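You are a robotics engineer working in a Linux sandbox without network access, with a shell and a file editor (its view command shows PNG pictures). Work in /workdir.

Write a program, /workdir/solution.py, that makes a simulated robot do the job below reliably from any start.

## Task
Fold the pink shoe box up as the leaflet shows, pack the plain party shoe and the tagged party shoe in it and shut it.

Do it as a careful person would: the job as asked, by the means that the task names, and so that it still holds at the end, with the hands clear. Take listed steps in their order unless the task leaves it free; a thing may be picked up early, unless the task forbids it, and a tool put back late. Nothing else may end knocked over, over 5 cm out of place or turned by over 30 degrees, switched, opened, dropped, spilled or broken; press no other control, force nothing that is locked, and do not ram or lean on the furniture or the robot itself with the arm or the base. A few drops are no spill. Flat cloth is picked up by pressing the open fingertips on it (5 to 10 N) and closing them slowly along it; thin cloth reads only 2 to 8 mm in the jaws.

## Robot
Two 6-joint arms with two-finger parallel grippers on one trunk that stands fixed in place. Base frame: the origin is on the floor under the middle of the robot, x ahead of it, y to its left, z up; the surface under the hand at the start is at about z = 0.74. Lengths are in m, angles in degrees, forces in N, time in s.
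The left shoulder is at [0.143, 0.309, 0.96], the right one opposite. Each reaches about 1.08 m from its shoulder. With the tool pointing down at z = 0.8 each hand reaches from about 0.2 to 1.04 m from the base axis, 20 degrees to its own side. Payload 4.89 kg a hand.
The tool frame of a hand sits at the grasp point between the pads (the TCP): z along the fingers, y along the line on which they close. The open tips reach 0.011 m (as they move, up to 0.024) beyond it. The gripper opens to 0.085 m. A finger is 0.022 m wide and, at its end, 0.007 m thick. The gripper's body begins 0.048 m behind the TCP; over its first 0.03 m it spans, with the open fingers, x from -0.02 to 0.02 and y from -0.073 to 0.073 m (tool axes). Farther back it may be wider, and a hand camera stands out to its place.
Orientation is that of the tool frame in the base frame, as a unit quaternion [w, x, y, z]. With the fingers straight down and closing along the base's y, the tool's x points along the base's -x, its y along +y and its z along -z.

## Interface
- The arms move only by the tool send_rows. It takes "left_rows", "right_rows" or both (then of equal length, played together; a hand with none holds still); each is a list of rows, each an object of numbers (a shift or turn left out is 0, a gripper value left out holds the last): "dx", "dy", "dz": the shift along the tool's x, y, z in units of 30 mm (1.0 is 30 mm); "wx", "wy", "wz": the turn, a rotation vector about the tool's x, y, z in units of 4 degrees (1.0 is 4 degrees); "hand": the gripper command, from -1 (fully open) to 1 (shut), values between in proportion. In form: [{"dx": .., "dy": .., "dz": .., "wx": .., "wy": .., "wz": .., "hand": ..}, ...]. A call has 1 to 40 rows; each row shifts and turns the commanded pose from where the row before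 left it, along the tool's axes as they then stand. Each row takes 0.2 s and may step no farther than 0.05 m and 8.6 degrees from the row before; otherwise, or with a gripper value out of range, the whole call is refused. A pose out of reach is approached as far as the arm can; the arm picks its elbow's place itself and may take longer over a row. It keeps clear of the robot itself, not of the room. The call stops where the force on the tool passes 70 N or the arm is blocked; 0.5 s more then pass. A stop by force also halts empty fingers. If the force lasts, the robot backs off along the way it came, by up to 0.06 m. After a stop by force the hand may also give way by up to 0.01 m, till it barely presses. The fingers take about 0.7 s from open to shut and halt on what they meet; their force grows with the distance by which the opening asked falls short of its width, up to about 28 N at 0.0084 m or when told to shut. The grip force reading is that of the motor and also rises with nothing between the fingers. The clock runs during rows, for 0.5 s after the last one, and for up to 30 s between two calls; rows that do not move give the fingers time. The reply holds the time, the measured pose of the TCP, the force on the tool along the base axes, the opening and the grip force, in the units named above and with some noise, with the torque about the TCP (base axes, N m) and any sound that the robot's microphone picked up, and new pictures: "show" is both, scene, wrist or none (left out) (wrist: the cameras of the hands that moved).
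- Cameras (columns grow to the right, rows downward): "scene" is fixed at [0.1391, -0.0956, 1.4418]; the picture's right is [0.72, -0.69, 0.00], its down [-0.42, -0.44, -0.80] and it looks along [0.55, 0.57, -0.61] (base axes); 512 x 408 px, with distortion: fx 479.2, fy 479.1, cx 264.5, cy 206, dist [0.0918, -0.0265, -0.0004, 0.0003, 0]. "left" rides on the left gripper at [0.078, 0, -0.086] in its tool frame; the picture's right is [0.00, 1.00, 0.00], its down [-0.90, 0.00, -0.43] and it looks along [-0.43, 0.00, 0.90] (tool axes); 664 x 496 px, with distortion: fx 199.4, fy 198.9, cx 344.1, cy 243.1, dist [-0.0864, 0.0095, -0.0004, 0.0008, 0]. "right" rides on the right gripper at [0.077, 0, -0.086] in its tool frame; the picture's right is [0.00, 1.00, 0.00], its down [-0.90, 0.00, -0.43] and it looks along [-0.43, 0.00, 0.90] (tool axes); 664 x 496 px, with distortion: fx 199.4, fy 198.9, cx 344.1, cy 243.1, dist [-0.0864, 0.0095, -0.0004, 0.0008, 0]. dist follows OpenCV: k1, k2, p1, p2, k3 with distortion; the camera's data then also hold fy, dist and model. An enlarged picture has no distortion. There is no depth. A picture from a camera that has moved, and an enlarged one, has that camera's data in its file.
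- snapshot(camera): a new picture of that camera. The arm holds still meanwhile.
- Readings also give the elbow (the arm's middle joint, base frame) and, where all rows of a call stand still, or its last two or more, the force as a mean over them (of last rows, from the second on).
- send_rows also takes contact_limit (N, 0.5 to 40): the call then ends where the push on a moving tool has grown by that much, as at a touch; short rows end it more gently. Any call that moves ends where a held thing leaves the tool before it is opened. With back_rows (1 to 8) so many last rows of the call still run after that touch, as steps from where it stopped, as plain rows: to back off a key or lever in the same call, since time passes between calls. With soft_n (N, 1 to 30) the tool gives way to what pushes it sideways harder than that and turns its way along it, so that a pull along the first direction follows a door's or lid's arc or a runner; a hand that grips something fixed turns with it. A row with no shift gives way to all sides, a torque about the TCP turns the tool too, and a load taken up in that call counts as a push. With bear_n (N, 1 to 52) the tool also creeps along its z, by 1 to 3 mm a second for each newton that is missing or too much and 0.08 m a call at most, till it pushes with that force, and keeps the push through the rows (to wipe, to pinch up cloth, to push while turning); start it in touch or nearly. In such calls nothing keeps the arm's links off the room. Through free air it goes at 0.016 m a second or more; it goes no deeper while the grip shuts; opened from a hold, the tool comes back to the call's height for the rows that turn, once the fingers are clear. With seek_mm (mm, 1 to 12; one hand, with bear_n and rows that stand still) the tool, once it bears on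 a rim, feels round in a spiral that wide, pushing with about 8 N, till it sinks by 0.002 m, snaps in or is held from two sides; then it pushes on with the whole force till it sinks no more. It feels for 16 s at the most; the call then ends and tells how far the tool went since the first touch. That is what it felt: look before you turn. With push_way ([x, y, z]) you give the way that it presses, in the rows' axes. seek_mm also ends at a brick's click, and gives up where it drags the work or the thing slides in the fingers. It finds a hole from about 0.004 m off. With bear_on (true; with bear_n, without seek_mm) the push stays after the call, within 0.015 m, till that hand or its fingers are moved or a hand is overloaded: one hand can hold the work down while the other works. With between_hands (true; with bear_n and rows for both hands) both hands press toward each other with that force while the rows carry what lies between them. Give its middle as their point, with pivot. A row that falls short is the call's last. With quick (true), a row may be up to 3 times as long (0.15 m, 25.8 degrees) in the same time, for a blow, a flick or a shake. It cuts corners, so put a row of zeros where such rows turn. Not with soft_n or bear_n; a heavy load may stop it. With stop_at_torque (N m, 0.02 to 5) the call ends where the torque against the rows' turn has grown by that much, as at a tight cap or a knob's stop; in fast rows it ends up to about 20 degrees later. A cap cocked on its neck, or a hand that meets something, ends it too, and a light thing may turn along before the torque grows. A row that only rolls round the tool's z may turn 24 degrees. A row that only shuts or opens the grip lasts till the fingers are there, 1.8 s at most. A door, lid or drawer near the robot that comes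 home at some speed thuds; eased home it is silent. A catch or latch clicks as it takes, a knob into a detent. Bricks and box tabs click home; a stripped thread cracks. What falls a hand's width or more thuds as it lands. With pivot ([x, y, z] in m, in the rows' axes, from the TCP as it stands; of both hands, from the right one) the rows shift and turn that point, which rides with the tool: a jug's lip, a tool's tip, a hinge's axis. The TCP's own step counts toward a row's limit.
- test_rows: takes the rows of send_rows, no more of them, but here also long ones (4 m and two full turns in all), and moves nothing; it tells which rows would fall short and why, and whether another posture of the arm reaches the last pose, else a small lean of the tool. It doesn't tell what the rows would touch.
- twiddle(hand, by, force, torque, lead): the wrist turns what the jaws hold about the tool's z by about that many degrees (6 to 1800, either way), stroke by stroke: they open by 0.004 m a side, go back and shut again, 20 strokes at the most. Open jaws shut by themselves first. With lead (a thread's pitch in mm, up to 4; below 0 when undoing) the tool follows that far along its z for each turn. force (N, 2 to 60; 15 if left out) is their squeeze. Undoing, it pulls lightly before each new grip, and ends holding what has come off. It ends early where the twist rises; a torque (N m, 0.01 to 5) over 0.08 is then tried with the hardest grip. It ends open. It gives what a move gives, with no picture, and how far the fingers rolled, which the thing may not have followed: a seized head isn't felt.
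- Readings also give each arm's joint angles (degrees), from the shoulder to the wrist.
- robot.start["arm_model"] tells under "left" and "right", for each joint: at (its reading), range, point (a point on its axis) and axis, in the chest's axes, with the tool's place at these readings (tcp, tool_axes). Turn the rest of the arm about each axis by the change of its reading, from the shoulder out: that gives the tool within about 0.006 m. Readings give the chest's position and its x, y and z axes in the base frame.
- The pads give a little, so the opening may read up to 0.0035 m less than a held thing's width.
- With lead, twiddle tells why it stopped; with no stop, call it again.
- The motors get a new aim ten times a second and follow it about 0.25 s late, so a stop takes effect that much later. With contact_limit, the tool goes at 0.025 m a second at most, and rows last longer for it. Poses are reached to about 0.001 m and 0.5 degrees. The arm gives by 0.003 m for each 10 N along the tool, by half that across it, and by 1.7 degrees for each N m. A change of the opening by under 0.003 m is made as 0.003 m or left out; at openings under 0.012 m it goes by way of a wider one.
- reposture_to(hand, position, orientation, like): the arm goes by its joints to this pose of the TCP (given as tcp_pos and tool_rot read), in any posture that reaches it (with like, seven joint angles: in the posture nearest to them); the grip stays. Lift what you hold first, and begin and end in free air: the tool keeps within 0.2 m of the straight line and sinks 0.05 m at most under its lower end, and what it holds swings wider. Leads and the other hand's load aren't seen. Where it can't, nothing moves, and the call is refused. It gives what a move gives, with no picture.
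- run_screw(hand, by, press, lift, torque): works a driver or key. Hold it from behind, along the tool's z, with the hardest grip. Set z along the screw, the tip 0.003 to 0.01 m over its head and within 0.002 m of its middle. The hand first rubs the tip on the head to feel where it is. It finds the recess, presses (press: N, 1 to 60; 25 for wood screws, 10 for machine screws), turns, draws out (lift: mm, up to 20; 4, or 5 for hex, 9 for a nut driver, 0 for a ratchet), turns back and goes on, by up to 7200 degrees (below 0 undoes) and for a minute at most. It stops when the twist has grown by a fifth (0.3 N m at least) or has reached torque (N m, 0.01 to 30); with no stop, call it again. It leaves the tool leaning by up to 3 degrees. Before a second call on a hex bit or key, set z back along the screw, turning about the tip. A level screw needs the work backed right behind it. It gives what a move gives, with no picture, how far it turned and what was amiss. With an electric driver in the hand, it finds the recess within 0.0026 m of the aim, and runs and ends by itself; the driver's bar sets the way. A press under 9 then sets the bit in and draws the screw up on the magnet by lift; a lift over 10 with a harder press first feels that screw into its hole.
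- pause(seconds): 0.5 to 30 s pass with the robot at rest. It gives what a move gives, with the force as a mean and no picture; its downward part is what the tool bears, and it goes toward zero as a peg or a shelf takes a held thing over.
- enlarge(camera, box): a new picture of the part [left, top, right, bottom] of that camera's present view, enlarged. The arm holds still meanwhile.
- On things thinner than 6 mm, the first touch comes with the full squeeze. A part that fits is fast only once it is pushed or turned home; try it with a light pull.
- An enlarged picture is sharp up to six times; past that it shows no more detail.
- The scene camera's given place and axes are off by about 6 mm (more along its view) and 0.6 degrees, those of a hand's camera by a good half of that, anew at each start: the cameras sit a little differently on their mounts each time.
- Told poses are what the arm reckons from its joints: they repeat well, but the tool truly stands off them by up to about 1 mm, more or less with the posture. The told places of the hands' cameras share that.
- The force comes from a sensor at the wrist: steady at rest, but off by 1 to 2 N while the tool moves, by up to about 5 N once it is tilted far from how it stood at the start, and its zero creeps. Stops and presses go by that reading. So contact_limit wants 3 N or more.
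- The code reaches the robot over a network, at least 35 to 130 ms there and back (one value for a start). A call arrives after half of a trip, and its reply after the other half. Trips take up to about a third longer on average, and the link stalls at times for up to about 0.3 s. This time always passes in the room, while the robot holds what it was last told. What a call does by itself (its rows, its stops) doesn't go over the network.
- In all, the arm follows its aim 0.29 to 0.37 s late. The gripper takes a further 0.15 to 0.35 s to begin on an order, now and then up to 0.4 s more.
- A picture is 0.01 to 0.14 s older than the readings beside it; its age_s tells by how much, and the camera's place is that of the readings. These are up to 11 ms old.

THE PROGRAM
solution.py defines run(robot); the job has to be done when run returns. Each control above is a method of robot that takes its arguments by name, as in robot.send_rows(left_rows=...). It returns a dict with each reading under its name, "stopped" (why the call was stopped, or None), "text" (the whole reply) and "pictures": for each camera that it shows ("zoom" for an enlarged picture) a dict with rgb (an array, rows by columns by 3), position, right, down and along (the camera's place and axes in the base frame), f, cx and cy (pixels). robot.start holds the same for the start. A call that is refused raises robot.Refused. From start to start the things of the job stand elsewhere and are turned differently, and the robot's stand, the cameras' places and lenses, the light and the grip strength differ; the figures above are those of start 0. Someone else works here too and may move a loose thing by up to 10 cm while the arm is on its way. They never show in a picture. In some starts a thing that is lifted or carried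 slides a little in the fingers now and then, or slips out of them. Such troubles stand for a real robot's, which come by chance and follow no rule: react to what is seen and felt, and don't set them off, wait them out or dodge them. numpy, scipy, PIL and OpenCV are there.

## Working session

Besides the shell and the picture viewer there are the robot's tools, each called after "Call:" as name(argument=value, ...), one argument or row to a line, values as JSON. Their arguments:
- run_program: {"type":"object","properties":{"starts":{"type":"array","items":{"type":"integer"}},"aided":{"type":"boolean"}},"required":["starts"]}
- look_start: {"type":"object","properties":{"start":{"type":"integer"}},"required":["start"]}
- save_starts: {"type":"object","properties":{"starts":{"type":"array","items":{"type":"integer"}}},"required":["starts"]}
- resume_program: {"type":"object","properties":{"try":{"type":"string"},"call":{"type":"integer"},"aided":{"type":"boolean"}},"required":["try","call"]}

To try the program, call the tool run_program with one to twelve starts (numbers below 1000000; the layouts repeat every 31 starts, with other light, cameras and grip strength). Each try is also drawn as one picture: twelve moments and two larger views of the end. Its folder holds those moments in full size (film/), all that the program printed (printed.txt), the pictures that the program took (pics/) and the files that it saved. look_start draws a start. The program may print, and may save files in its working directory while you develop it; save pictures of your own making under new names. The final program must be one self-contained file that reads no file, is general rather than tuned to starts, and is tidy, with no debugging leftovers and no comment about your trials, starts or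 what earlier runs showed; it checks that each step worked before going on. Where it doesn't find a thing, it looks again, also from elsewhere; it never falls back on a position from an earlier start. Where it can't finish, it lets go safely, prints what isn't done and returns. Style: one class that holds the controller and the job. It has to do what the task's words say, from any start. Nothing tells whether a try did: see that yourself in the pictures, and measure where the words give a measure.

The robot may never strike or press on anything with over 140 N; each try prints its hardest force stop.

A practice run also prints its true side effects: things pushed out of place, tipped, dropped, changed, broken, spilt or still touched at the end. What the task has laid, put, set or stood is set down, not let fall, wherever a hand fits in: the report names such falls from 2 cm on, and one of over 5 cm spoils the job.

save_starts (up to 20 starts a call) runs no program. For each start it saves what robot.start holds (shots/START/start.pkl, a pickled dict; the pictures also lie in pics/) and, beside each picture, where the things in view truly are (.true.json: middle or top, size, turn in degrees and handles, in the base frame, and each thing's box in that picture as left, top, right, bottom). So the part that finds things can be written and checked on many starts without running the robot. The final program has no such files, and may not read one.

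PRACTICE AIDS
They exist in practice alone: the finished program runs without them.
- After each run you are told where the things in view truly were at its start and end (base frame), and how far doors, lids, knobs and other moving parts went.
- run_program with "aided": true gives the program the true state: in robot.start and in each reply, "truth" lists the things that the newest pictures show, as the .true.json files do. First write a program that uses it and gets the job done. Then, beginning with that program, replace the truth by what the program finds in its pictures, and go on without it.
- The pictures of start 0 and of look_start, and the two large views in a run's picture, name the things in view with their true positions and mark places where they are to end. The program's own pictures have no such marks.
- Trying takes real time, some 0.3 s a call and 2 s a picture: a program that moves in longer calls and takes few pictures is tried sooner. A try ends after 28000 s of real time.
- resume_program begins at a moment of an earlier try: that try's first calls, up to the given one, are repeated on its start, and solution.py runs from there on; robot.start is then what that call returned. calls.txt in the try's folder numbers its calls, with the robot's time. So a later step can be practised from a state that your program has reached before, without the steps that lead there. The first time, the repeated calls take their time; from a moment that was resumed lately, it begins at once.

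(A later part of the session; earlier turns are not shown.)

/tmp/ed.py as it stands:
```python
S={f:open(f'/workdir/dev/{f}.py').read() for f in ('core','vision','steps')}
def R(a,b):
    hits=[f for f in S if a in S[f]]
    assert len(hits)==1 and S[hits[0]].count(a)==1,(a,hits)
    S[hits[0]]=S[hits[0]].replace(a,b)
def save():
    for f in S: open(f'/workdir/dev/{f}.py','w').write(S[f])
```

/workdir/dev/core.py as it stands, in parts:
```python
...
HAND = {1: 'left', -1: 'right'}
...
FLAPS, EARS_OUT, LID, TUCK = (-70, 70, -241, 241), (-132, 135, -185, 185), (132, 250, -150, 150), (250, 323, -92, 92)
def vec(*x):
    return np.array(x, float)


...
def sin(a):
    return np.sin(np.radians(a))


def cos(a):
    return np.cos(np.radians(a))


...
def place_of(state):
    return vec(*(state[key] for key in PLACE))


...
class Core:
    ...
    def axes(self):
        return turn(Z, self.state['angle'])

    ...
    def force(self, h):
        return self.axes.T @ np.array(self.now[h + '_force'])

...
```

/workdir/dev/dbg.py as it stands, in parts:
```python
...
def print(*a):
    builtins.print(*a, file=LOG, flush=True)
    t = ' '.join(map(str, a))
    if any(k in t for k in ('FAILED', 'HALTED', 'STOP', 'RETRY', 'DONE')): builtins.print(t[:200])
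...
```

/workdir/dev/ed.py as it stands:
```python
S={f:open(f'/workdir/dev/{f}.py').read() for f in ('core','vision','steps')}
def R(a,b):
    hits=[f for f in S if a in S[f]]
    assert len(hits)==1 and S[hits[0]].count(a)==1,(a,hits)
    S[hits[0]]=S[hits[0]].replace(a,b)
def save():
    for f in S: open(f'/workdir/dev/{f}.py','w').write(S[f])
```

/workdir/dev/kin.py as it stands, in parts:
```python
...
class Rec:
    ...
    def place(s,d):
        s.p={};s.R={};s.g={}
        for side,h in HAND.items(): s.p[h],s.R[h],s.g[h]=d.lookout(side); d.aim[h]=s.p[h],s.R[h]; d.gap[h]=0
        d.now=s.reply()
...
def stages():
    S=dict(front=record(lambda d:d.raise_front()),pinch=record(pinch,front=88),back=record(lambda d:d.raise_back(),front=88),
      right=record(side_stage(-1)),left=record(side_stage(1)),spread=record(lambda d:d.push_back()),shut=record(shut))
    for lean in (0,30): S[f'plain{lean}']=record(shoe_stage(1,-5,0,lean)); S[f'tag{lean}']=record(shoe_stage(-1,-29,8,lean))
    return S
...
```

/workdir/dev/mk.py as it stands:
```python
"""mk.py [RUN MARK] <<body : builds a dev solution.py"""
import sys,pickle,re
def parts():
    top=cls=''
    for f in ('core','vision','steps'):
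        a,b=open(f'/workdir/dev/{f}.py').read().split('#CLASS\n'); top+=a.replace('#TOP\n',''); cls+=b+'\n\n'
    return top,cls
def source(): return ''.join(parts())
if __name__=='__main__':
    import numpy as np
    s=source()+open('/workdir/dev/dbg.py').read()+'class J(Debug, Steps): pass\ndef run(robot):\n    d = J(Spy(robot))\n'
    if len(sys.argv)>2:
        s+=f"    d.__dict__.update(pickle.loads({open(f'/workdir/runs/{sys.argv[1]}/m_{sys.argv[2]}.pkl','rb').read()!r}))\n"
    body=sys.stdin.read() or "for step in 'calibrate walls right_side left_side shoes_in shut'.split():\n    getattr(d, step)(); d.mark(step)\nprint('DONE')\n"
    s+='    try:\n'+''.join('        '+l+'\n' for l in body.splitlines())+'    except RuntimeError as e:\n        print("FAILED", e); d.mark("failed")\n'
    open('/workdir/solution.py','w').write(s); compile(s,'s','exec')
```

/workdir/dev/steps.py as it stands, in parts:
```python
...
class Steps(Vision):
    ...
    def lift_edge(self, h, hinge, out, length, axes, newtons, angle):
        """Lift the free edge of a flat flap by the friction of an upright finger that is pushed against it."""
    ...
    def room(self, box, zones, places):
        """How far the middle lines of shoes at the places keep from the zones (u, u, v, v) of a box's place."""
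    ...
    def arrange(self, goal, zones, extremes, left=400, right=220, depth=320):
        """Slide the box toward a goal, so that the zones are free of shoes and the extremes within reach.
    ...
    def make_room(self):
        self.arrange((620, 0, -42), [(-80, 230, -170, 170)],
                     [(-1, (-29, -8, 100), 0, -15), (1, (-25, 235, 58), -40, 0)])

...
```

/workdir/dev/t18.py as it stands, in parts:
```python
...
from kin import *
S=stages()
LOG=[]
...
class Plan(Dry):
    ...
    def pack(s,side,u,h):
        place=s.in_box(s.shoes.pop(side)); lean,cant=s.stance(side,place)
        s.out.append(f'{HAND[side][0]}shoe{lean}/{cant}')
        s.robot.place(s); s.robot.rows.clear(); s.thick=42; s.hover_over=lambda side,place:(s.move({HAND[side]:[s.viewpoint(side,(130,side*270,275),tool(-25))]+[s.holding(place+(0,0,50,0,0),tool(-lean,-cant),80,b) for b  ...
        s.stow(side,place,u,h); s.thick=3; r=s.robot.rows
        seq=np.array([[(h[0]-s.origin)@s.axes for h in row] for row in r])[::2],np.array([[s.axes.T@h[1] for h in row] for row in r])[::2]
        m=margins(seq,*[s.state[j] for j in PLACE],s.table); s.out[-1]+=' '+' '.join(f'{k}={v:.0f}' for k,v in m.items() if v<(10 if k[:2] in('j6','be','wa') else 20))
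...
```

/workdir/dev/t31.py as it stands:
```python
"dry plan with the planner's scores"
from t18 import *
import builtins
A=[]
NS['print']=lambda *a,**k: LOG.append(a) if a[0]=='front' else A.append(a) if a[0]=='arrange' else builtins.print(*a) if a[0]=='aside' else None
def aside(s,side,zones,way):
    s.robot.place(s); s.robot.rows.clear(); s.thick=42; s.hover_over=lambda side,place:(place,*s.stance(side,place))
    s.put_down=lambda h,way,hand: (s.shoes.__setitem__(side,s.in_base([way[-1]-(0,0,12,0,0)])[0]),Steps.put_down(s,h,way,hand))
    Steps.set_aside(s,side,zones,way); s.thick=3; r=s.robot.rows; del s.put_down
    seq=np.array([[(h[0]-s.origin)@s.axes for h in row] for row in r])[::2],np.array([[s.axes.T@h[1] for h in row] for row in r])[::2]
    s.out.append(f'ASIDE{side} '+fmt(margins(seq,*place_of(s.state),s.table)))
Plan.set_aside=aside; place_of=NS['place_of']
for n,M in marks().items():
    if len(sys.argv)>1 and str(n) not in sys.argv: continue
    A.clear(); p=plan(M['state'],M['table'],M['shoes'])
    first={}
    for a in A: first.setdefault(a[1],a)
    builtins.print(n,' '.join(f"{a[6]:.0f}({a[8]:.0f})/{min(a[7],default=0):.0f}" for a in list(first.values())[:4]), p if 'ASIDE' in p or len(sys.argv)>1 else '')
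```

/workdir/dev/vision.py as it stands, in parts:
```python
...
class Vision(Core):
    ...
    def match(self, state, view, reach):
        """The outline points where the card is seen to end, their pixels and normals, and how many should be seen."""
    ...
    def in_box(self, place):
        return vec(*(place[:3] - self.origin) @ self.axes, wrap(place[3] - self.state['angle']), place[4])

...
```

```bash
cd /workdir; grep -v ' look \| ear \|pressed' runs/118_start24/log.txt | cut -c1-210 | sed -n '1,200p' | awk '/=== left_side/{f=1} f||/front|lifted|arrange|RETRY|NEAR|===|aside/' | head -90
```

```text
front 1 True
lifted 15.8 [-0.3 -0.4 -0.7] centre -5.0 low 4.2
[26] front bent |l [-24 81 27] F[-2 1 -1] w0.0 |r [54 21 4] F[ 2 -3 38] w0.0 err[4 1 0]
[31] RETRY the front wall does not stand
front 1 True
lifted 16.1 [-0.6  0.3 -0.4] centre -5.6 low 4.2
lifted 20.3 [-12.6   2.7   8.7] centre -7.9 low 4.2
[67] front bent |l [-29 80 32] F[-17 -0 22] w0.0 err[-4 0 6] |r [57 22 4] F[ 8 -2 38] w0.0 err[6 1 0]
arrange (630, 10, -45) [377.4 465.5   9.6] -559.4 -> [404.4 444.5 -16.4] -80.8 [77.3 36.2] 0
arrange (630, 10, -45) [404.  445.4 -16.4] -80.8 -> [404.  445.4 -16.4] -80.8 [76.8 37. ] 0
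[92] NEAR right 77 (259.0, -509.0, 141.0)
=== walls [117] t=301
arrange (640, 0, -46) [397.3 453.3 -15.6] -1114.1 -> [394.3 270.3   5.7] -81.9 [248.   32.1] 0
arrange (640, 0, -46) [394.5 271.5   5.5] -82.1 -> [394.5 271.5   5.5] -82.1 [246.7  32.1] 0
[137] NEAR right 89 (178.0, -588.0, 245.0)
[138] NEAR right 61 (60.0, -640.0, 217.0)
lifted 16.8 [-3.2 -6.7 12.4] centre 0.4 low 1.0
=== right_side [175] t=453
arrange (590, -20, -22) [392.9 270.6   5.3] -57.4 -> [539.9 348.6   3.5] -44.3 [46.1 36.3] 0
arrange (590, -20, -22) [539.8 348.4   3.3] -44.3 -> [539.8 348.4   3.3] -44.3 [45.6 36. ] 0
lifted 14.2 [-0.3  6.5 10.5] centre 0.1 low -0.5
=== left_side [233] t=605
[235] shoe 0.84 [108.6 328.3 0. 152.5 0. ] ERRplain[-7.3 -7.1 0. ] 178 t0
[235] shoe 1.43 [ 88.3 -198.9 0. -60.3 0. ] ERRtagge[0.5 0.4 0. ] 0 t0
arrange (620, 0, -42) [537.3 351.9   3.5] -120.9 -> [540.3 414.9  -9.7] -52.9 [96.4 35.1] 0
arrange (620, 0, -42) [540.8 414.3  -9.7] -52.9 -> [540.8 414.3  -9.7] -52.9 [97.  34.5] 0
[248] shoe 2.00 [ 42.8 293.2 0. -11.9 0. ] ERRplain[-4.5 4.6 0. ] 0 t0
stance 15 0
[250] shoe 1.81 [ 46.1 291.7 0. -11.9 0. ] ERRplain[-0.9 3.9 0. ] 0 t0
[253] fetched |l [ 38 293 18] F[-0 0 -1] w42.9
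[254] slip 0 1.42 TRUE[ 0.5 -3.  20. ] t0
[259] down |l [ -5 -16 71] F[ 0 -0 -1] w42.9
[261] down |l [-4 8 21] F[ 0 -0 1] w42.9
[267] shoe 1.79 [ -2.6 1.4 2.6 -94.6 0. ] ERRplain[-1.1 1.2 -0.4] -4 t0
   S  plain[-4.  0. 23.] h-90 t0 z[0.743, 0.783] tagge[ 138. -232.   20.] h-47 t0 z[0.74, 0.78]
[272] spread |l [-17 0 19] F[-2 -0 6] w64.0
[277] shoe 1.62 [ 35.6 2.3 2.6 -86.8 0. ] ERRplain[-1.1 1.1 -0.4] -5 t0
[279] shoe 1.50 [ 126.9 -231.2 0. -49.4 0. ] ERRtagge[-1.9 0.8 0. ] -1 t0
stance 35 0
[281] shoe 1.77 [ 128.7 -236. 0. -48.6 0. ] ERRtagge[ 2.8 -1.1 0. ] -1 t0
[283] HALTED |r [ 106 -200 76] F[-2 -0 8] w79.9 STOP in row 3 (right hand): the force on the tool changed by as much as was asked; the commanded pose now lies on the row's line, as far along as the tool got
[288] shoe 0.00 [ 9.3 -26.4 2.6 -132.2 0. ] ERRplain[ 37.2 -28.2 -0.4] -37 t0
   S  plain[41.  8. 23.] h-95 t0 z[0.743, 0.783] tagge[ 128. -223.   20.] h-40 t0 z[0.74, 0.78]
[290] shoe 1.49 [ 126.6 -222.1 0. -41.6 0. ] ERRtagge[-2.3 -0.2 0. ] -1 t0
stance 40 0
[291] |r [ 57 -165 180] F[-2 -1 2] w79.9 ## right hand out of reach, approached as far as the arm can: row 6 (row 6: joint 3 at its end (1 is at the shoulder); short by 0.011 m and 3.0 degrees)
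[292] shoe 1.32 [ 125.8 -226.5 0. -47.2 0. ] ERRtagge[-0. -4.1 0. ] -7 t0
[294] HALTED |r [ 111 -207 40] F[-3 -1 6] w79.9 STOP in row 6 (right hand): the force on the tool changed by as much as was asked; the commanded pose now lies on the row's line, as far along as the tool got
[299] shoe 0.00 [ -1.2 -18.8 2.6 -132.2 0. ] ERRplain[ 28.4 -37.7 -0.4] -36 t0
   S  plain[40.  5. 23.] h-97 t0 z[0.743, 0.783] tagge[  12. -260.   20.] h-56 t0 z[0.74, 0.78]
[301] shoe 0.82 [ 89.6 -262.9 0. -128.2 0. ]
[303] shoe 1.50 [ 10.4 -257.9 0. -57.8 0. ] ERRtagge[-2.3 -0.2 0. ] -2 t0
stance 45 0
[304] |r [ -41 -185 184] F[-2 -0 2] w71.8 ## right hand out of reach, approached as far as the arm can: row 8 (row 8: joint 3 at its end (1 is at the shoulder); short by 0.009 m and 4.0 degrees)
[305] shoe 1.65 [ 13.5 -260.9 0. -56.2 0. ] ERRtagge[1.9 0.7 0. ] -1 t0
[308] fetched |r [ 9 -255 17] F[-2 -1 5] w41.4
[309] slip -16 0.45 TRUE[-1.1  2.4 20. ] t0
[314] down |r [-29 -38 85] F[1 1 0] w40.0 STOP in row 5 (right hand): the force on the tool changed by as much as was asked; the commanded pose now lies on the row's line, as far along as the tool got
[316] NEAR right 74 (180.0, -473.0, 138.0)
[317] down |r [ 29 -253 55] F[-5 1 2] w38.5 STOP in row 2 (right hand): the force on the tool changed by as much as was asked; the commanded pose now lies on the row's line, as far along as the tool got
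[323] shoe 0.00 [ -7.5 -11.5 2.6 -132.2 0. ] ERRplain[ 21.4 -44.6 -0.4] -35 t0
   S  plain[39.  4. 23.] h-97 t0 z[0.743, 0.783] tagge[  12. -283.   57.] h-3 t28 z[0.74, 0.854]
[325] shoe 1.92 [ 6. -282.8 0. -5.3 0. ] ERRtagge[ -6.4 0.3 -37. ] -2 t28
stance 45 0
[327] shoe 0.79 [ 0.7 -283.9 0. -7.7 0. ] ERRtagge[-11.6 -1.1 -37. ] -5 t28
[332] shoe 0.00 [ -7.4 -11.5 2.6 -132.2 0. ] ERRplain[ 21.5 -44.8 -0.4] -35 t0
   S  plain[40.  4. 23.] h-97 t0 z[0.743, 0.783] tagge[  13. -284.   57.] h-3 t28 z[0.74, 0.854]
[334] shoe 1.92 [ 5.4 -282.7 0. -5.3 0. ] ERRtagge[ -7.4 0.4 -37. ] -2 t28
stance 45 0
[336] shoe 0.83 [ 4.3 -288.6 0. -14.9 0. ] ERRtagge[ -8.1 -5.5 -37. ] -12 t28
[341] shoe 0.00 [ -7.5 -11.5 2.6 -132.2 0. ] ERRplain[ 21.4 -44.9 -0.4] -35 t0
   S  plain[40.  4. 23.] h-97 t0 z[0.743, 0.783] tagge[  13. -284.   57.] h-3 t28 z[0.74, 0.854]
[343] shoe 1.95 [ 6.3 -282.9 0. -6.2 0. ] ERRtagge[ -6.2 0.3 -37. ] -3 t28
stance 45 0
[345] shoe 0.80 [ 0.7 -286. 0. -9.4 0. ] ERRtagge[-11.7 -3.1 -37. ] -6 t28
[350] shoe 0.00 [ -7.5 -11.5 2.6 -132.2 0. ] ERRplain[ 21.4 -44.8 -0.4] -35 t0
   S  plain[40.  4. 23.] h-97 t0 z[0.743, 0.783] tagge[  12. -283.   57.] h-3 t28 z[0.74, 0.854]
[352] shoe 1.93 [ 6.2 -282.9 0. -6.2 0. ] ERRtagge[ -6.2 0.3 -37. ] -3 t28
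stance 45 0
[354] shoe 0.86 [ 0.9 -283.9 0. -8.6 0. ] ERRtagge[-11.4 -1.1 -37. ] -5 t28
[359] shoe 0.00 [ -7.4 -11.5 2.6 -132.2 0. ] ERRplain[ 21.5 -44.6 -0.4] -35 t0
   S  plain[39.  4. 23.] h-97 t0 z[0.743, 0.783] tagge[  13. -283.   57.] h-3 t28 z[0.74, 0.854]
[361] shoe 1.89 [ 6.3 -281.8 0. -4.5 0. ] ERRtagge[ -6.3 1.3 -37. ] -1 t28
stance 45 0
[363] shoe 0.84 [ 0.8 -283.9 0. -6.9 0. ] ERRtagge[-11.6 -1.1 -37. ] -4 t28
[368] shoe 0.00 [ -7.4 -11.5 2.6 -132.2 0. ] ERRplain[ 21.4 -44.9 -0.4] -35 t0
   S  plain[40.  4. 23.] h-97 t0 z[0.743, 0.783] tagge[  13. -284.   57.] h-3 t28 z[0.74, 0.854]
FAILED a shoe is not in the box
=== failed [368] t=825
```

View /workdir/runs/118_start24/film.png

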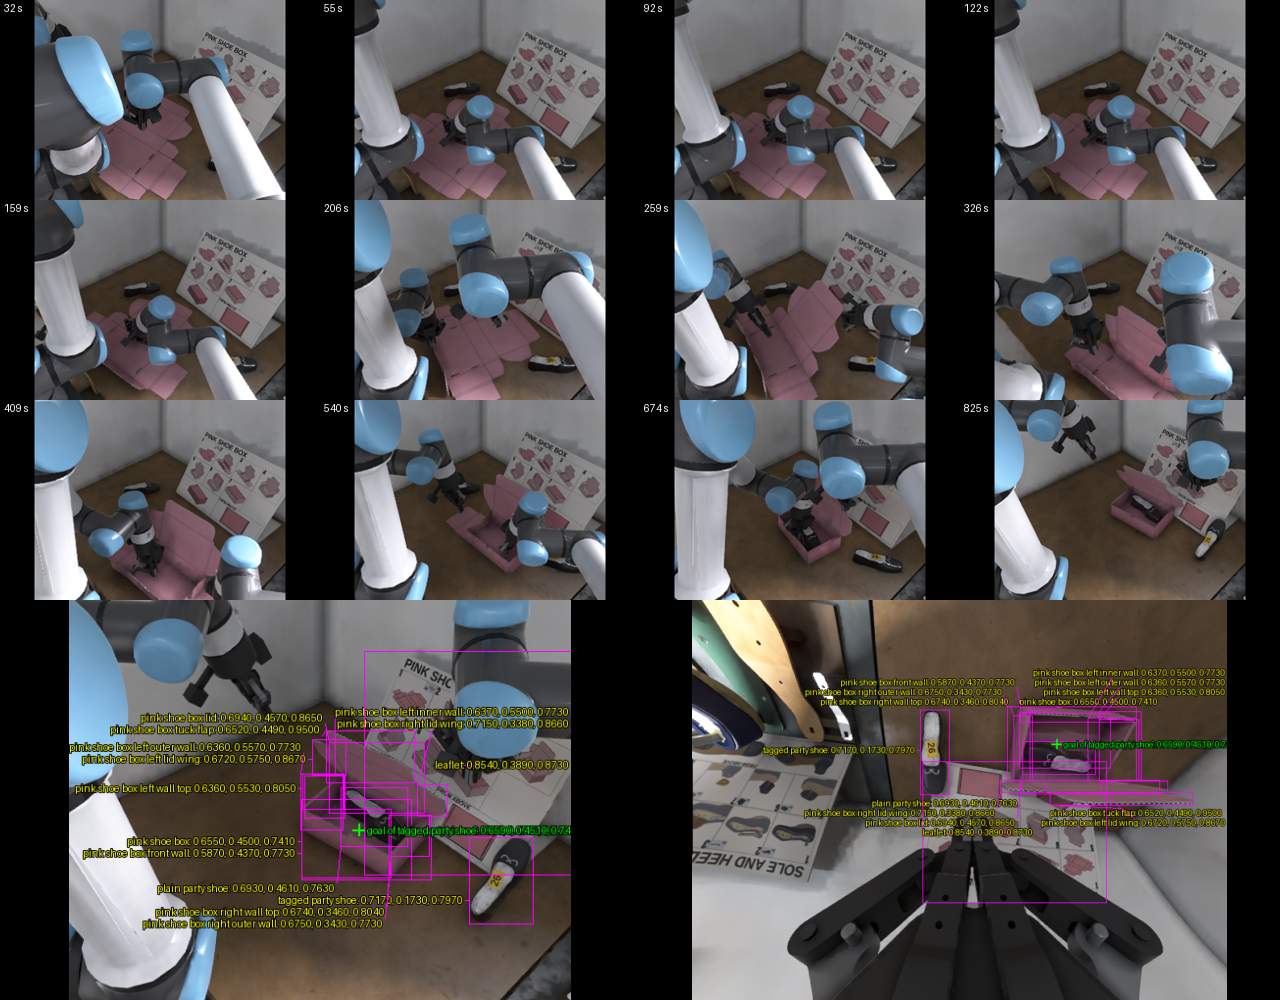

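```bash
cd /workdir/runs; for r in $(ls -d 10[3-9]* 11*); do echo $r $(stat -c %y $r/solution.py | cut -c12-19) $(stat -c %y $r/film.png | cut -c12-19) $(wc -l < $r/calls.txt); done; uptime; ps aux --sort=-%cpu | head -5; df -h /workdir | tail -1
```

```text
103_start0 09:18:02 00:00:00 118
104_start0 09:25:45 00:00:00 89
105_start0 09:28:35 00:00:00 336
106_start19 09:52:45 00:00:00 302
107_start40 10:15:23 00:00:00 323
107_start50 10:15:25 00:00:00 313
107_start93 10:15:23 00:00:00 325
108_start21 10:38:31 00:00:00 350
108_start22 10:38:32 00:00:00 323
108_start23 10:38:31 00:00:00 328
109_start24 11:01:57 00:00:00 70
109_start25 11:01:59 00:00:00 286
109_start26 11:01:59 00:00:00 312
109_start27 11:01:59 00:00:00 322
110_start24 11:24:11 00:00:00 69
110_start25 11:24:12 00:00:00 309
110_start27 11:24:12 00:00:00 321
111_start25 11:43:44 00:00:00 306
112_start28 12:04:42 00:00:00 71
112_start29 12:04:43 00:00:00 324
112_start30 12:04:43 00:00:00 343
113_start28 12:27:01 00:00:00 19
114_start28 12:29:31 00:00:00 112
115_start24 12:33:05 00:00:00 82
115_start28 12:33:04 00:00:00 331
116_start24 12:55:33 00:00:00 29
117_start24 12:57:15 00:00:00 59
118_start24 12:58:16 00:00:00 385
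 13:22:33 up 17:54,  0 users,  load average: 0.33, 0.17, 0.06
USER       PID %CPU %MEM    VSZ   RSS TTY      STAT START   TIME COMMAND
agent    16279  9.0  0.0   6092  3308 ?        S    13:22   0:00 bash /dev/fd/3
root         1  0.3  0.3  67144 14432 ?        S<Ll Dec24   3:32 /process_api --firecracker-init --addr 0.0.0.0:2024 --max-ws-buffer-size 32768 --block-local-connections --log-vsock-port 5002 --control-vsock-port 5001 --listen-vsock-port 2024 --tcp-readiness-only --auth-required
root      5909  0.3  0.0      0     0 ?        I    00:52   2:27 [kdamond.0]
/dev/vda        252G  7.5G   74G  10% /
```

```bash
cd /workdir; sed -n '/^\[277\]/,/^\[315\]/p' runs/118_start24/log.txt | grep look | cut -c1-200
```

```text
[277] look 624/683 min0.91 d[ 8. -0.4] ERR[-0.5 0.3] -0.0
[288] look 594/669 min0.85 d[30.5 5.6] ERR[-0.4 -0. ] 0.2
[299] look 650/759 min0.85 d[47.9 23.8] ERR[0.4 0. ] -0.4
[312] look 279/349 min0.80 d[13. -2.3] ERR[-1.7 0.3] -0.4
[323] look 637/729 min0.83 d[14.9 31.9] ERR[-0.1 -0.1] 0.1
[332] look 645/735 min0.86 d[-0.2 0. ] ERR[-0.3 -0.1] 0.1
[341] look 641/735 min0.85 d[-0. 0.] ERR[-0.4 -0. ] 0.2
[350] look 643/746 min0.85 d[ 0.1 -0.1] ERR[-0.3 -0.1] 0.2
[359] look 633/739 min0.84 d[ 0.2 -0. ] ERR[-0.1 -0.1] 0.1
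[368] look 633/736 min0.84 d[-0.3 0.1] ERR[-0.4 -0. ] 0.1
```

```bash
cd /workdir; python3 - <<'EOF'
import glob,re,numpy as np
for f in sorted(glob.glob('runs/0[5-9]*/log.txt')+glob.glob('runs/1*/log.txt')):
    L=open(f).read().split('\n')
    for i,l in enumerate(L):
        m=re.match(r'lifted ([\d.-]+) \[(.*?)\]',l)
        if m:
            n=np.linalg.norm([float(x) for x in m.group(2).split()])
            if n<5: print(f.split('/')[1],l[:70],'%.1f'%n,'->',next((x[:75] for x in L[i+1:] if 'bent' in x or 'lifted' in x or 'pressed' in x),''))
EOF
grep lifted runs/115_start28/log.txt runs/112_start30/log.txt runs/108_start2*/log.txt | cut -c1-100 | head -8
```

```text
057_start1 lifted 15.7 [0.2 2.4 1.9] centre -0.5 low -0.1 3.1 -> [176] pressed 2 |l [ 38 107 13] F[-2 -1 43] w10.0
057_start2 lifted 16.6 [0.5 1.6 1. ] centre -0.2 low -0.5 2.0 -> [249] pressed 2 |l [ 38 107 13] F[-1 1 41] w9.9
057_start4 lifted 13.9 [-0.5 -1.7  0.5] centre -0.2 low -0.1 1.8 -> [119] pressed 2 |r [ 34 -104 11] F[ 1 -5 42] w9.5
057_start4 lifted 14.1 [-0.8  2.4  1. ] centre -0.5 low -0.8 2.7 -> [173] pressed 2 |l [ 37 107 12] F[-3 -0 42] w10.0
063_start3 lifted 16.7 [-0.7 -2.4  0.9] centre 0.4 low -0.4 2.7 -> [121] pressed 2 |r [ 33 -102 11] F[ 1 -1 3] w9.6 STOP in row 5 (right hand)
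063_start3 lifted 15.8 [-0.1  2.4  0.5] centre 0.4 low -0.6 2.5 -> [176] pressed 2 |l [ 37 108 13] F[-4 -0 40] w10.5
063_start6 lifted 14.1 [0.3 2.7 1.6] centre 1.0 low -1.4 3.2 -> [174] pressed 2 |l [ 37 106 14] F[-4 0 40] w9.5 ## heard: click, click
064_start11 lifted 14.2 [-0.5  2.4  1.7] centre -1.1 low -1.4 3.0 -> [185] pressed 2 |l [ 39 106 16] F[-2 2 39] w9.6 ## heard: click, click
064_start12 lifted 30.2 [-1.1  0.5 -0.6] centre 6.7 low -4.3 1.3 -> [33] front bent |l [-23 30 22] F[ 0 -0 -0] w0.0 |r [ 50 -39 3] F[ 2 -7 40] 
064_start12 lifted 27.1 [-0.8 -0.4  0.4] centre 6.8 low -4.4 1.0 -> [54] front bent |l [-23 30 21] F[ 1 0 -0] w0.0 |r [ 50 -38 3] F[ 1 -6 39] w
064_start12 lifted 28.5 [-0.4 -0.1  0.3] centre 5.8 low -4.4 0.5 -> lifted 29.9 [-0.1  0.  -0.4] centre 6.3 low -4.7
064_start12 lifted 29.9 [-0.1  0.  -0.4] centre 6.3 low -4.7 0.4 -> lifted 30.3 [-1.1 -0.2  0. ] centre 6.2 low -4.4
064_start12 lifted 30.3 [-1.1 -0.2  0. ] centre 6.2 low -4.4 1.1 -> [87] front bent |l [-23 30 21] F[ 0 -0 0] w0.0 |r [ 50 -38 3] F[ 1 -5 40] w
064_start13 lifted 16.3 [-0.4 -2.2  0.1] centre 1.0 low -0.1 2.2 -> [130] pressed 2 |r [ 37 -105 15] F[ 1 -8 40] w9.5 ## heard: click, click
064_start13 lifted 13.7 [-0.2  2.   1. ] centre -0.2 low -0.6 2.2 -> [184] pressed 2 |l [ 38 105 16] F[-4 1 40] w9.5 ## heard: click, click
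064_start14 lifted 13.9 [ 0.  -3.2  0.5] centre -1.7 low -0.4 3.2 -> [144] pressed 2 |r [ 35 -102 11] F[ 2 -7 40] w9.5
064_start14 lifted 14.6 [1.1 2.1 0. ] centre 0.1 low -0.6 2.4 -> [196] pressed 2 |l [ 36 106 13] F[-3 2 39] w9.5 ## heard: click, click
064_start15 lifted 14.7 [-0.  -2.6  0.2] centre -1.0 low -0.2 2.6 -> [130] pressed 2 |r [ 37 -105 15] F[-4 -4 40] w9.7 ## heard: click, click
064_start15 lifted 15.6 [-0.1  2.6  0.6] centre 0.4 low -1.0 2.7 -> [185] pressed 2 |l [ 36 103 13] F[-4 1 39] w9.7 ## heard: click, click
064_start8 lifted 15.6 [0.  2.4 1. ] centre -0.0 low -0.0 2.6 -> [188] pressed 2 |l [ 38 107 13] F[-4 3 40] w9.5
065_start15 lifted 17.4 [-0.4 -2.   0. ] centre -1.4 low -0.2 2.0 -> [133] pressed 2 |r [ 36 -105 14] F[-2 -3 40] w9.7 ## heard: click, click
065_start15 lifted 14.5 [0.4 2.1 0.6] centre 0.6 low -1.0 2.2 -> [188] pressed 2 |l [ 37 106 13] F[-5 1 41] w9.7 ## heard: click, click
065_start8 lifted 14.5 [ 0.2 -2.5  0.7] centre 0.7 low -0.5 2.6 -> [134] pressed 2 |r [ 35 -105 14] F[-1 -6 40] w9.5 ## heard: click, click
065_start9 lifted 15.6 [ 0.1 -1.8  1.3] centre -0.9 low -1.1 2.2 -> [133] pressed 2 |r [ 36 -104 14] F[-1 -4 39] w9.5 ## heard: click, click
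065_start9 lifted 13.7 [-0.3  1.9  0.4] centre -0.1 low -0.8 2.0 -> [187] pressed 2 |l [ 38 105 15] F[-3 2 39] w9.5 ## heard: click, click
070_start33 lifted 16.2 [ 0.7 -2.3  0.1] centre -0.8 low -0.1 2.4 -> [133] pressed 2 |r [ 36 -105 15] F[-4 -5 39] w9.6 ## heard: click, click
070_start33 lifted 13.9 [-0.4  2.7  1.2] centre 1.0 low -0.9 3.0 -> [187] pressed 0 |l [ 37 107 17] F[-7 4 40] w9.3
072_start62 lifted 14.2 [-1.  -2.3  0.3] centre -0.4 low -0.3 2.5 -> [134] pressed 2 |r [ 35 -100 11] F[-0 -1 3] w9.9 STOP in row 6 (right hand)
079_start37 lifted 16.1 [0.7 2.6 0.7] centre 0.4 low -0.6 2.8 -> [185] pressed 2 |l [ 37 107 13] F[-3 -0 39] w9.9
079_start39 lifted 15.2 [-0.2 -1.9  1.3] centre 0.4 low -0.5 2.3 -> [136] pressed 2 |r [ 35 -105 13] F[ 1 -6 40] w9.6 ## heard: click, click
079_start39 lifted 15.0 [-0.5  2.9  0.1] centre 1.2 low -0.8 2.9 -> [193] pressed 2 |l [ 37 106 14] F[-5 2 40] w9.6 ## heard: click, click
079_start42 lifted 15.8 [-0.3  2.   1.4] centre -0.3 low -0.4 2.5 -> [196] pressed 2 |l [ 37 106 13] F[-2 1 39] w10.0
079_start71 lifted 14.7 [-0.1 -2.8  0.8] centre -0.2 low -0.6 2.9 -> [135] pressed 2 |r [ 36 -104 13] F[ 1 -5 39] w9.6 ## heard: click, click
079_start72 lifted 13.9 [0.4 3.3 1.2] centre 2.3 low -0.1 3.5 -> [192] pressed 2 |l [ 36 106 14] F[-1 2 40] w9.7 ## heard: click, click
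081_start34 lifted 15.5 [-0.1  2.7  0.5] centre 0.8 low -0.3 2.7 -> [196] pressed 2 |l [ 37 106 15] F[-4 -2 40] w9.7 ## heard: click, click
081_start38 lifted 15.2 [ 1.  -1.7  1.5] centre 1.3 low -0.9 2.5 -> [125] pressed 2 |r [ 37 -105 15] F[-1 -7 40] w9.7 ## heard: click, click
081_start38 lifted 15.0 [-0.4  3.   0.8] centre 0.6 low -0.6 3.1 -> [183] pressed 2 |l [ 37 104 14] F[-4 4 38] w9.7 ## heard: click, click
081_start43 lifted 14.9 [-0.1 -1.2  1.1] centre 0.1 low -0.4 1.6 -> [135] pressed 0 |r [ 36 -105 15] F[ 1 -8 40] w10.4
081_start43 lifted 14.2 [-0.7  2.5  0.6] centre 0.2 low -0.6 2.7 -> [193] pressed 2 |l [ 36 106 13] F[-3 -1 40] w9.9
081_start44 lifted 14.5 [ 1.1 -2.   1.4] centre -1.5 low -0.6 2.7 -> [161] pressed 0 |r [ 37 -104 17] F[ 2 -8 39] w9.5
081_start44 lifted 16.4 [0.5 1.1 0.8] centre 0.3 low -0.7 1.4 -> [221] pressed 2 |l [ 38 105 15] F[-3 2 40] w9.5 ## heard: click, click
086_start17 lifted 14.2 [ 0.2 -1.6  0.7] centre -0.5 low -0.1 1.8 -> [136] pressed 2 |r [ 36 -104 14] F[-1 -8 40] w9.7 ## heard: click, click
086_start17 lifted 17.0 [0.1 1.9 0.8] centre -0.1 low -0.4 2.1 -> [194] pressed 2 |l [ 36 106 14] F[-4 1 38] w9.7 ## heard: click, click
100_start20 lifted -7.1 [ 0.  -0.9 -0.2] centre -15.1 low 38.0 0.9 -> [146] pressed 0 |r [ 37 -105 9] F[-4 -9 40] w8.4
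101_start20 lifted 15.0 [ 0.6 -2.7  0.1] centre 1.5 low -0.4 2.8 -> [91] pressed 2 |r [ 34 -101 11] F[ 1 -9 40] w9.7
101_start20 lifted 15.5 [0.5 1.4 0.3] centre -0.7 low -0.8 1.5 -> [146] pressed 2 |l [ 36 106 12] F[ 5 3 36] w9.7 ## heard: click, click
102_start15 lifted 14.1 [ 0.3 -2.8  0.8] centre -0.6 low -0.3 2.9 -> [146] pressed 2 |r [ 34 -104 14] F[ 0 -6 40] w9.7 ## heard: click, click
102_start15 lifted 15.7 [0.4 1.7 1.1] centre 0.1 low -0.8 2.1 -> [204] pressed 2 |l [ 37 107 13] F[-5 1 39] w9.7 ## heard: click, click
102_start17 lifted 14.9 [-0.5 -2.1  0.4] centre -0.5 low -0.4 2.2 -> [139] pressed 2 |r [ 36 -105 14] F[ 1 -9 40] w9.7 ## heard: click, click
102_start17 lifted 16.0 [-0.5  2.6  0.7] centre -0.1 low -0.4 2.7 -> [195] pressed 2 |l [ 37 106 14] F[-3 -0 41] w9.7 ## heard: click, click
102_start19 lifted 15.9 [ 0.4 -0.9  0. ] centre 0.5 low -0.7 1.0 -> [118] pressed 2 |r [ 35 -104 12] F[-0 -5 40] w9.4 ## heard: click, click
102_start19 lifted 15.0 [-0.5  3.4  0.4] centre 0.2 low -0.6 3.5 -> [176] pressed 2 |l [ 37 105 14] F[-0 1 39] w9.7 ## heard: click, click
105_start0 lifted 14.0 [ 0.4 -1.8  0.6] centre -0.5 low -0.8 1.9 -> [71] pressed 2 |r [ 35 -104 13] F[-1 -9 39] w9.1 ## heard: click, click
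107_start40 lifted 14.1 [-0.3 -2.5  1. ] centre 0.5 low -0.3 2.7 -> [139] pressed 2 |r [ 36 -105 14] F[ 1 -5 40] w9.5 ## heard: click, click
107_start40 lifted 14.0 [-0.5  1.8  0.8] centre 0.1 low -0.2 2.0 -> [195] pressed 0 |l [ 37 107 15] F[-4 5 42] w10.9
107_start50 lifted 16.5 [ 0.  -1.8  1.2] centre -0.6 low -0.5 2.2 -> [119] pressed 2 |r [ 35 -103 11] F[ 3 -7 41] w9.7
107_start50 lifted 15.2 [0.8 2.1 1.6] centre -0.1 low -0.2 2.8 -> [176] pressed 2 |l [ 37 108 14] F[-1 0 39] w10.1
107_start93 lifted 14.6 [-0.3 -2.6  1. ] centre -0.5 low -0.4 2.8 -> [142] pressed 2 |r [ 35 -101 12] F[-1 -2 3] w10.0 STOP in row 6 (right hand
107_start93 lifted 15.6 [0.4 2.7 0.6] centre -0.0 low -0.2 2.8 -> [199] pressed 2 |l [ 36 107 13] F[ 0 -1 40] w10.0
110_start25 lifted 15.2 [-0.3 -3.4  0.9] centre 0.3 low -0.9 3.5 -> [127] pressed 2 |r [ 34 -104 13] F[-2 -7 40] w9.2 ## heard: click, click
110_start27 lifted 14.9 [ 0.8 -1.2 -0.2] centre -0.4 low -0.0 1.5 -> [138] pressed 2 |r [ 36 -105 15] F[ 0 -6 41] w9.7 ## heard: click, click
110_start27 lifted 14.1 [0.8 2.2 0.1] centre 0.6 low -0.0 2.3 -> [195] pressed 2 |l [ 36 106 14] F[-4 2 44] w9.7 ## heard: click, click
115_start28 lifted 14.6 [-0.1 -2.   0.5] centre -0.2 low -0.3 2.1 -> [144] pressed 0 |r [ 37 -105 15] F[ 3 -9 39] w9.5
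115_start28 lifted 14.9 [0.2 2.  0.6] centre 0.0 low -0.4 2.1 -> [203] pressed 2 |l [ 37 105 15] F[-2 -0 38] w9.5 ## heard: click, click
118_start24 lifted 15.8 [-0.3 -0.4 -0.7] centre -5.0 low 4.2 0.9 -> [26] front bent |l [-24 81 27] F[-2 1 -1] w0.0 |r [54 21 4] F[ 2 -3 38] w0.
118_start24 lifted 16.1 [-0.6  0.3 -0.4] centre -5.6 low 4.2 0.8 -> lifted 20.3 [-12.6   2.7   8.7] centre -7.9 low 4.2
runs/115_start28/log.txt:lifted 17.2 [-15.6   2.9   9.9] centre -2.2 low 1.8
runs/115_start28/log.txt:lifted 14.6 [-0.1 -2.   0.5] centre -0.2 low -0.3
runs/115_start28/log.txt:lifted 14.9 [0.2 2.  0.6] centre 0.0 low -0.4grep: runs/112_start30/log.txt: No such file or directory
grep: runs/108_start2*/log.txt: No such file or directory
```

```bash
cd /workdir/dev; for f in core vision steps; do cp $f.py ${f}_v17.py; done; cat > /tmp/e.py <<'EOF'
from ed import *
R('''    def lift_edge(self, h, hinge, out, length, axes, newtons, angle):
        """Lift the free edge of a flat flap by the friction of an upright finger that is pushed against it."""''',
'''    def lift_edge(self, h, hinge, out, length, axes, newtons, angle, least):
        """Lift the free edge of a flat flap by the friction of an upright finger that is pushed against it.

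        The flap has come along where the finger feels at least so much less force once it has left the edge.
        """''')
R("else 1 + 6 * abs(axes[2, 1])","else 1 + 4 * abs(axes[2, 1])")
R("if np.linalg.norm(load - self.force(h)) > 0.8:","if np.linalg.norm(load - self.force(h)) > least:")
R("63, lifter, 18, 50)","63, lifter, 18 + 2 * steep, 50, 3)")
R("61.2, lifter, 15, 68)","61.2, lifter, 15, 68, 0.8)")
R('''    def arrange(self, goal, zones, extremes, left=400, right=220, depth=320):
        """Slide the box toward a goal, so that the zones are free of shoes and the extremes within reach.

        Each extreme is a side, a place for that hand's fingertips and the tool's two leans. The box's middle keeps
        the distances given from the table's left and right edge, and no more than depth from its front edge.
        """''','''    def arrange(self, goal, zones, extremes, left=400, right=220, depth=320, due=None):
        """Slide the box toward a goal, so that the zones are free of shoes and the extremes within reach.

        Each extreme is a side, a place for that hand's fingertips and the tool's two leans. The box's middle keeps
        the distances given from the table's left and right edge, and no more than depth from its front edge. Behind
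        the shoe of the side that is due there has to be room for the hand as well.
        """''')
R('''            crowding = (38 - self.room(place_of(state), zones, [*self.shoes.values()])).max(0, initial=0)
''','''            places = [*self.shoes.values(), *(behind_heel(self.shoes[side]) for side in self.shoes if side == due)]
            crowding = (38 - self.room(place_of(state), zones, places)).max(0, initial=0)
''')
R('''    def make_room(self):
        self.arrange((620, 0, -42), [(-80, 230, -170, 170)],
                     [(-1, (-29, -8, 100), 0, -15), (1, (-25, 235, 58), -40, 0)])
''','''    def make_room(self, side):
        self.arrange((620, 0, -42), [TRAY], [(-1, (-29, -8, 100), 0, -15), (1, (-25, 235, 58), -40, 0)], due=side)
''')
R('''        h, views = HAND[side], []
        for u, v, lean in''','''        h, views = HAND[side], []
        self.make_room(side)
        for u, v, lean in''')
R('''                if (np.abs(self.in_box(found)[:2]) > (260, 195)).any():
''','''                if self.room(place_of(self.state), [TRAY], [found, behind_heel(found)]).min() > 10:
''')
R('''        self.make_room()
        return self.in_box''','''        self.make_room(side)
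        return self.in_box''')
R('''        self.make_room()
        self.pack(1''','''        self.pack(1''')
R('''FLAPS, EARS_OUT, LID, TUCK = (-70, 70, -241, 241), (-132, 135, -185, 185), (132, 250, -150, 150), (250, 323, -92, 92)
''','''FLAPS, EARS_OUT, LID, TUCK = (-70, 70, -241, 241), (-132, 135, -185, 185), (132, 250, -150, 150), (250, 323, -92, 92)
TRAY = (-80, 230, -170, 170)
''')
R('''class Halted(''','''def behind_heel(place):
    """A shoe's place, shifted back to where the camera of the hand that takes it stands out."""
    return place - 70 * vec(cos(place[3]), sin(place[3]), 0, 0, 0)


class Halted(''')
save()
EOF
PYTHONPATH=.:$PYTHONPATH python3 /tmp/e.py
python3 - <<'EOF'
import re
s=open('t18.py').read()
s=s.replace("        place=s.in_box(s.shoes.pop(side)); lean","        a=place_of(s.state); s.make_room(side); b=place_of(s.state); rm=s.room(b,[NS['TRAY']],[s.shoes[side],NS['behind_heel'](s.shoes[side])]).min()\n        place=s.in_box(s.shoes.pop(side)); lean")
s=s.replace("s.out.append(f'{HAND[side][0]}shoe{lean}/{cant}')","s.out.append(f'{HAND[side][0]}shoe{lean}/{cant} rm{rm:.0f} mv{np.hypot(*(b-a)[:2]):.0f}/{b[2]-a[2]:.0f}')")
s=s.replace("S=stages()","S=stages(); place_of=NS['place_of']")
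open('t18.py','w').write(s)
EOF
time python3 t31.py $(seq 0 30) 2>&1 | sed 's/^\([0-9]*\) .*lshoe/\1 lshoe/; s/| sh(.*//' | cut -c1-170
```

```text
0 lshoe15/0 rm102 mv90/-4 | rshoe40/0 rm32 mv0/0 
1 lshoe45/0 rm83 mv0/-20 | rshoe15/0 rm59 mv0/0 
2 lshoe35/10 rm51 mv51/-20 wall=10| rshoe15/0 rm131 mv0/0 
3 lshoe15/0 rm117 mv37/-20 | rshoe15/0 rm80 mv0/0 
4 lshoe15/0 rm38 mv43/-21 | rshoe15/0 rm150 mv0/0 
5 lshoe40/0 rm140 mv53/-17 | rshoe15/0 rm37 mv0/0 
6 lshoe15/0 rm146 mv59/-14 | rshoe15/0 rm37 mv0/0 
7 lshoe40/0 rm74 mv68/-17 | rshoe15/0 rm36 mv34/2 
8 lshoe25/5 rm99 mv0/-20 wall=3| rshoe15/0 rm91 mv0/0 
9 lshoe45/0 rm37 mv30/-23 farL=19 wall=5| rshoe15/0 rm116 mv0/0 
10 lshoe15/5 rm117 mv51/-19 | rshoe15/0 rm37 mv0/0 
11 lshoe15/10 rm38 mv49/-20 wall=7| rshoe15/0 rm185 mv0/0 
12 lshoe40/0 rm40 mv32/-20 | rshoe15/0 rm75 mv0/0 
13 lshoe40/0 rm37 mv42/-21 | rshoe15/0 rm98 mv0/0 
14 lshoe30/0 rm113 mv60/-16 | rshoe15/0 rm38 mv0/0 
aside [ 533.6 -162.2  740.   300.     0. ] [ 489.9 -259.4  740.   -44.3    0. ] 0.0
15 lshoe25/0 rm129 mv37/-20 | rshoe15/0 rm105 mv0/0 
17 lshoe40/0 rm41 mv38/-18 | rshoe15/0 rm38 mv21/1 
19 lshoe35/0 rm106 mv51/-20 | rshoe15/0 rm47 mv0/0 
aside [579.9 189.1 740.    5.6   0. ] [748.7 121.6 740.    0.8   0. ] 0.0
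20 lshoe15/0 rm163 mv87/-7 | rshoe30/0 rm33 mv0/0 
24 lshoe15/0 rm97 mv69/-14 | rshoe45/0 rm25 mv34/4 links=-8
25 lshoe15/0 rm70 mv37/-20 wall=-4| rshoe15/0 rm156 mv0/0 
27 lshoe20/10 rm64 mv83/-13 | rshoe15/0 rm37 mv0/0 
28 lshoe15/0 rm143 mv90/-10 | rshoe25/0 rm35 mv0/0 
aside [536.  90. 740.  16.   0.] [689.6  62.2 740.    1.1   0. ] 0.0
30 lshoe15/0 rm116 mv99/-6 | rshoe20/0 rm36 mv0/0 
real	0m26.353s
user	0m25.489s
sys	0m0.516s
```

```bash
cd /workdir; python3 dev/mk.py </dev/null
```

```text
(no output)
```

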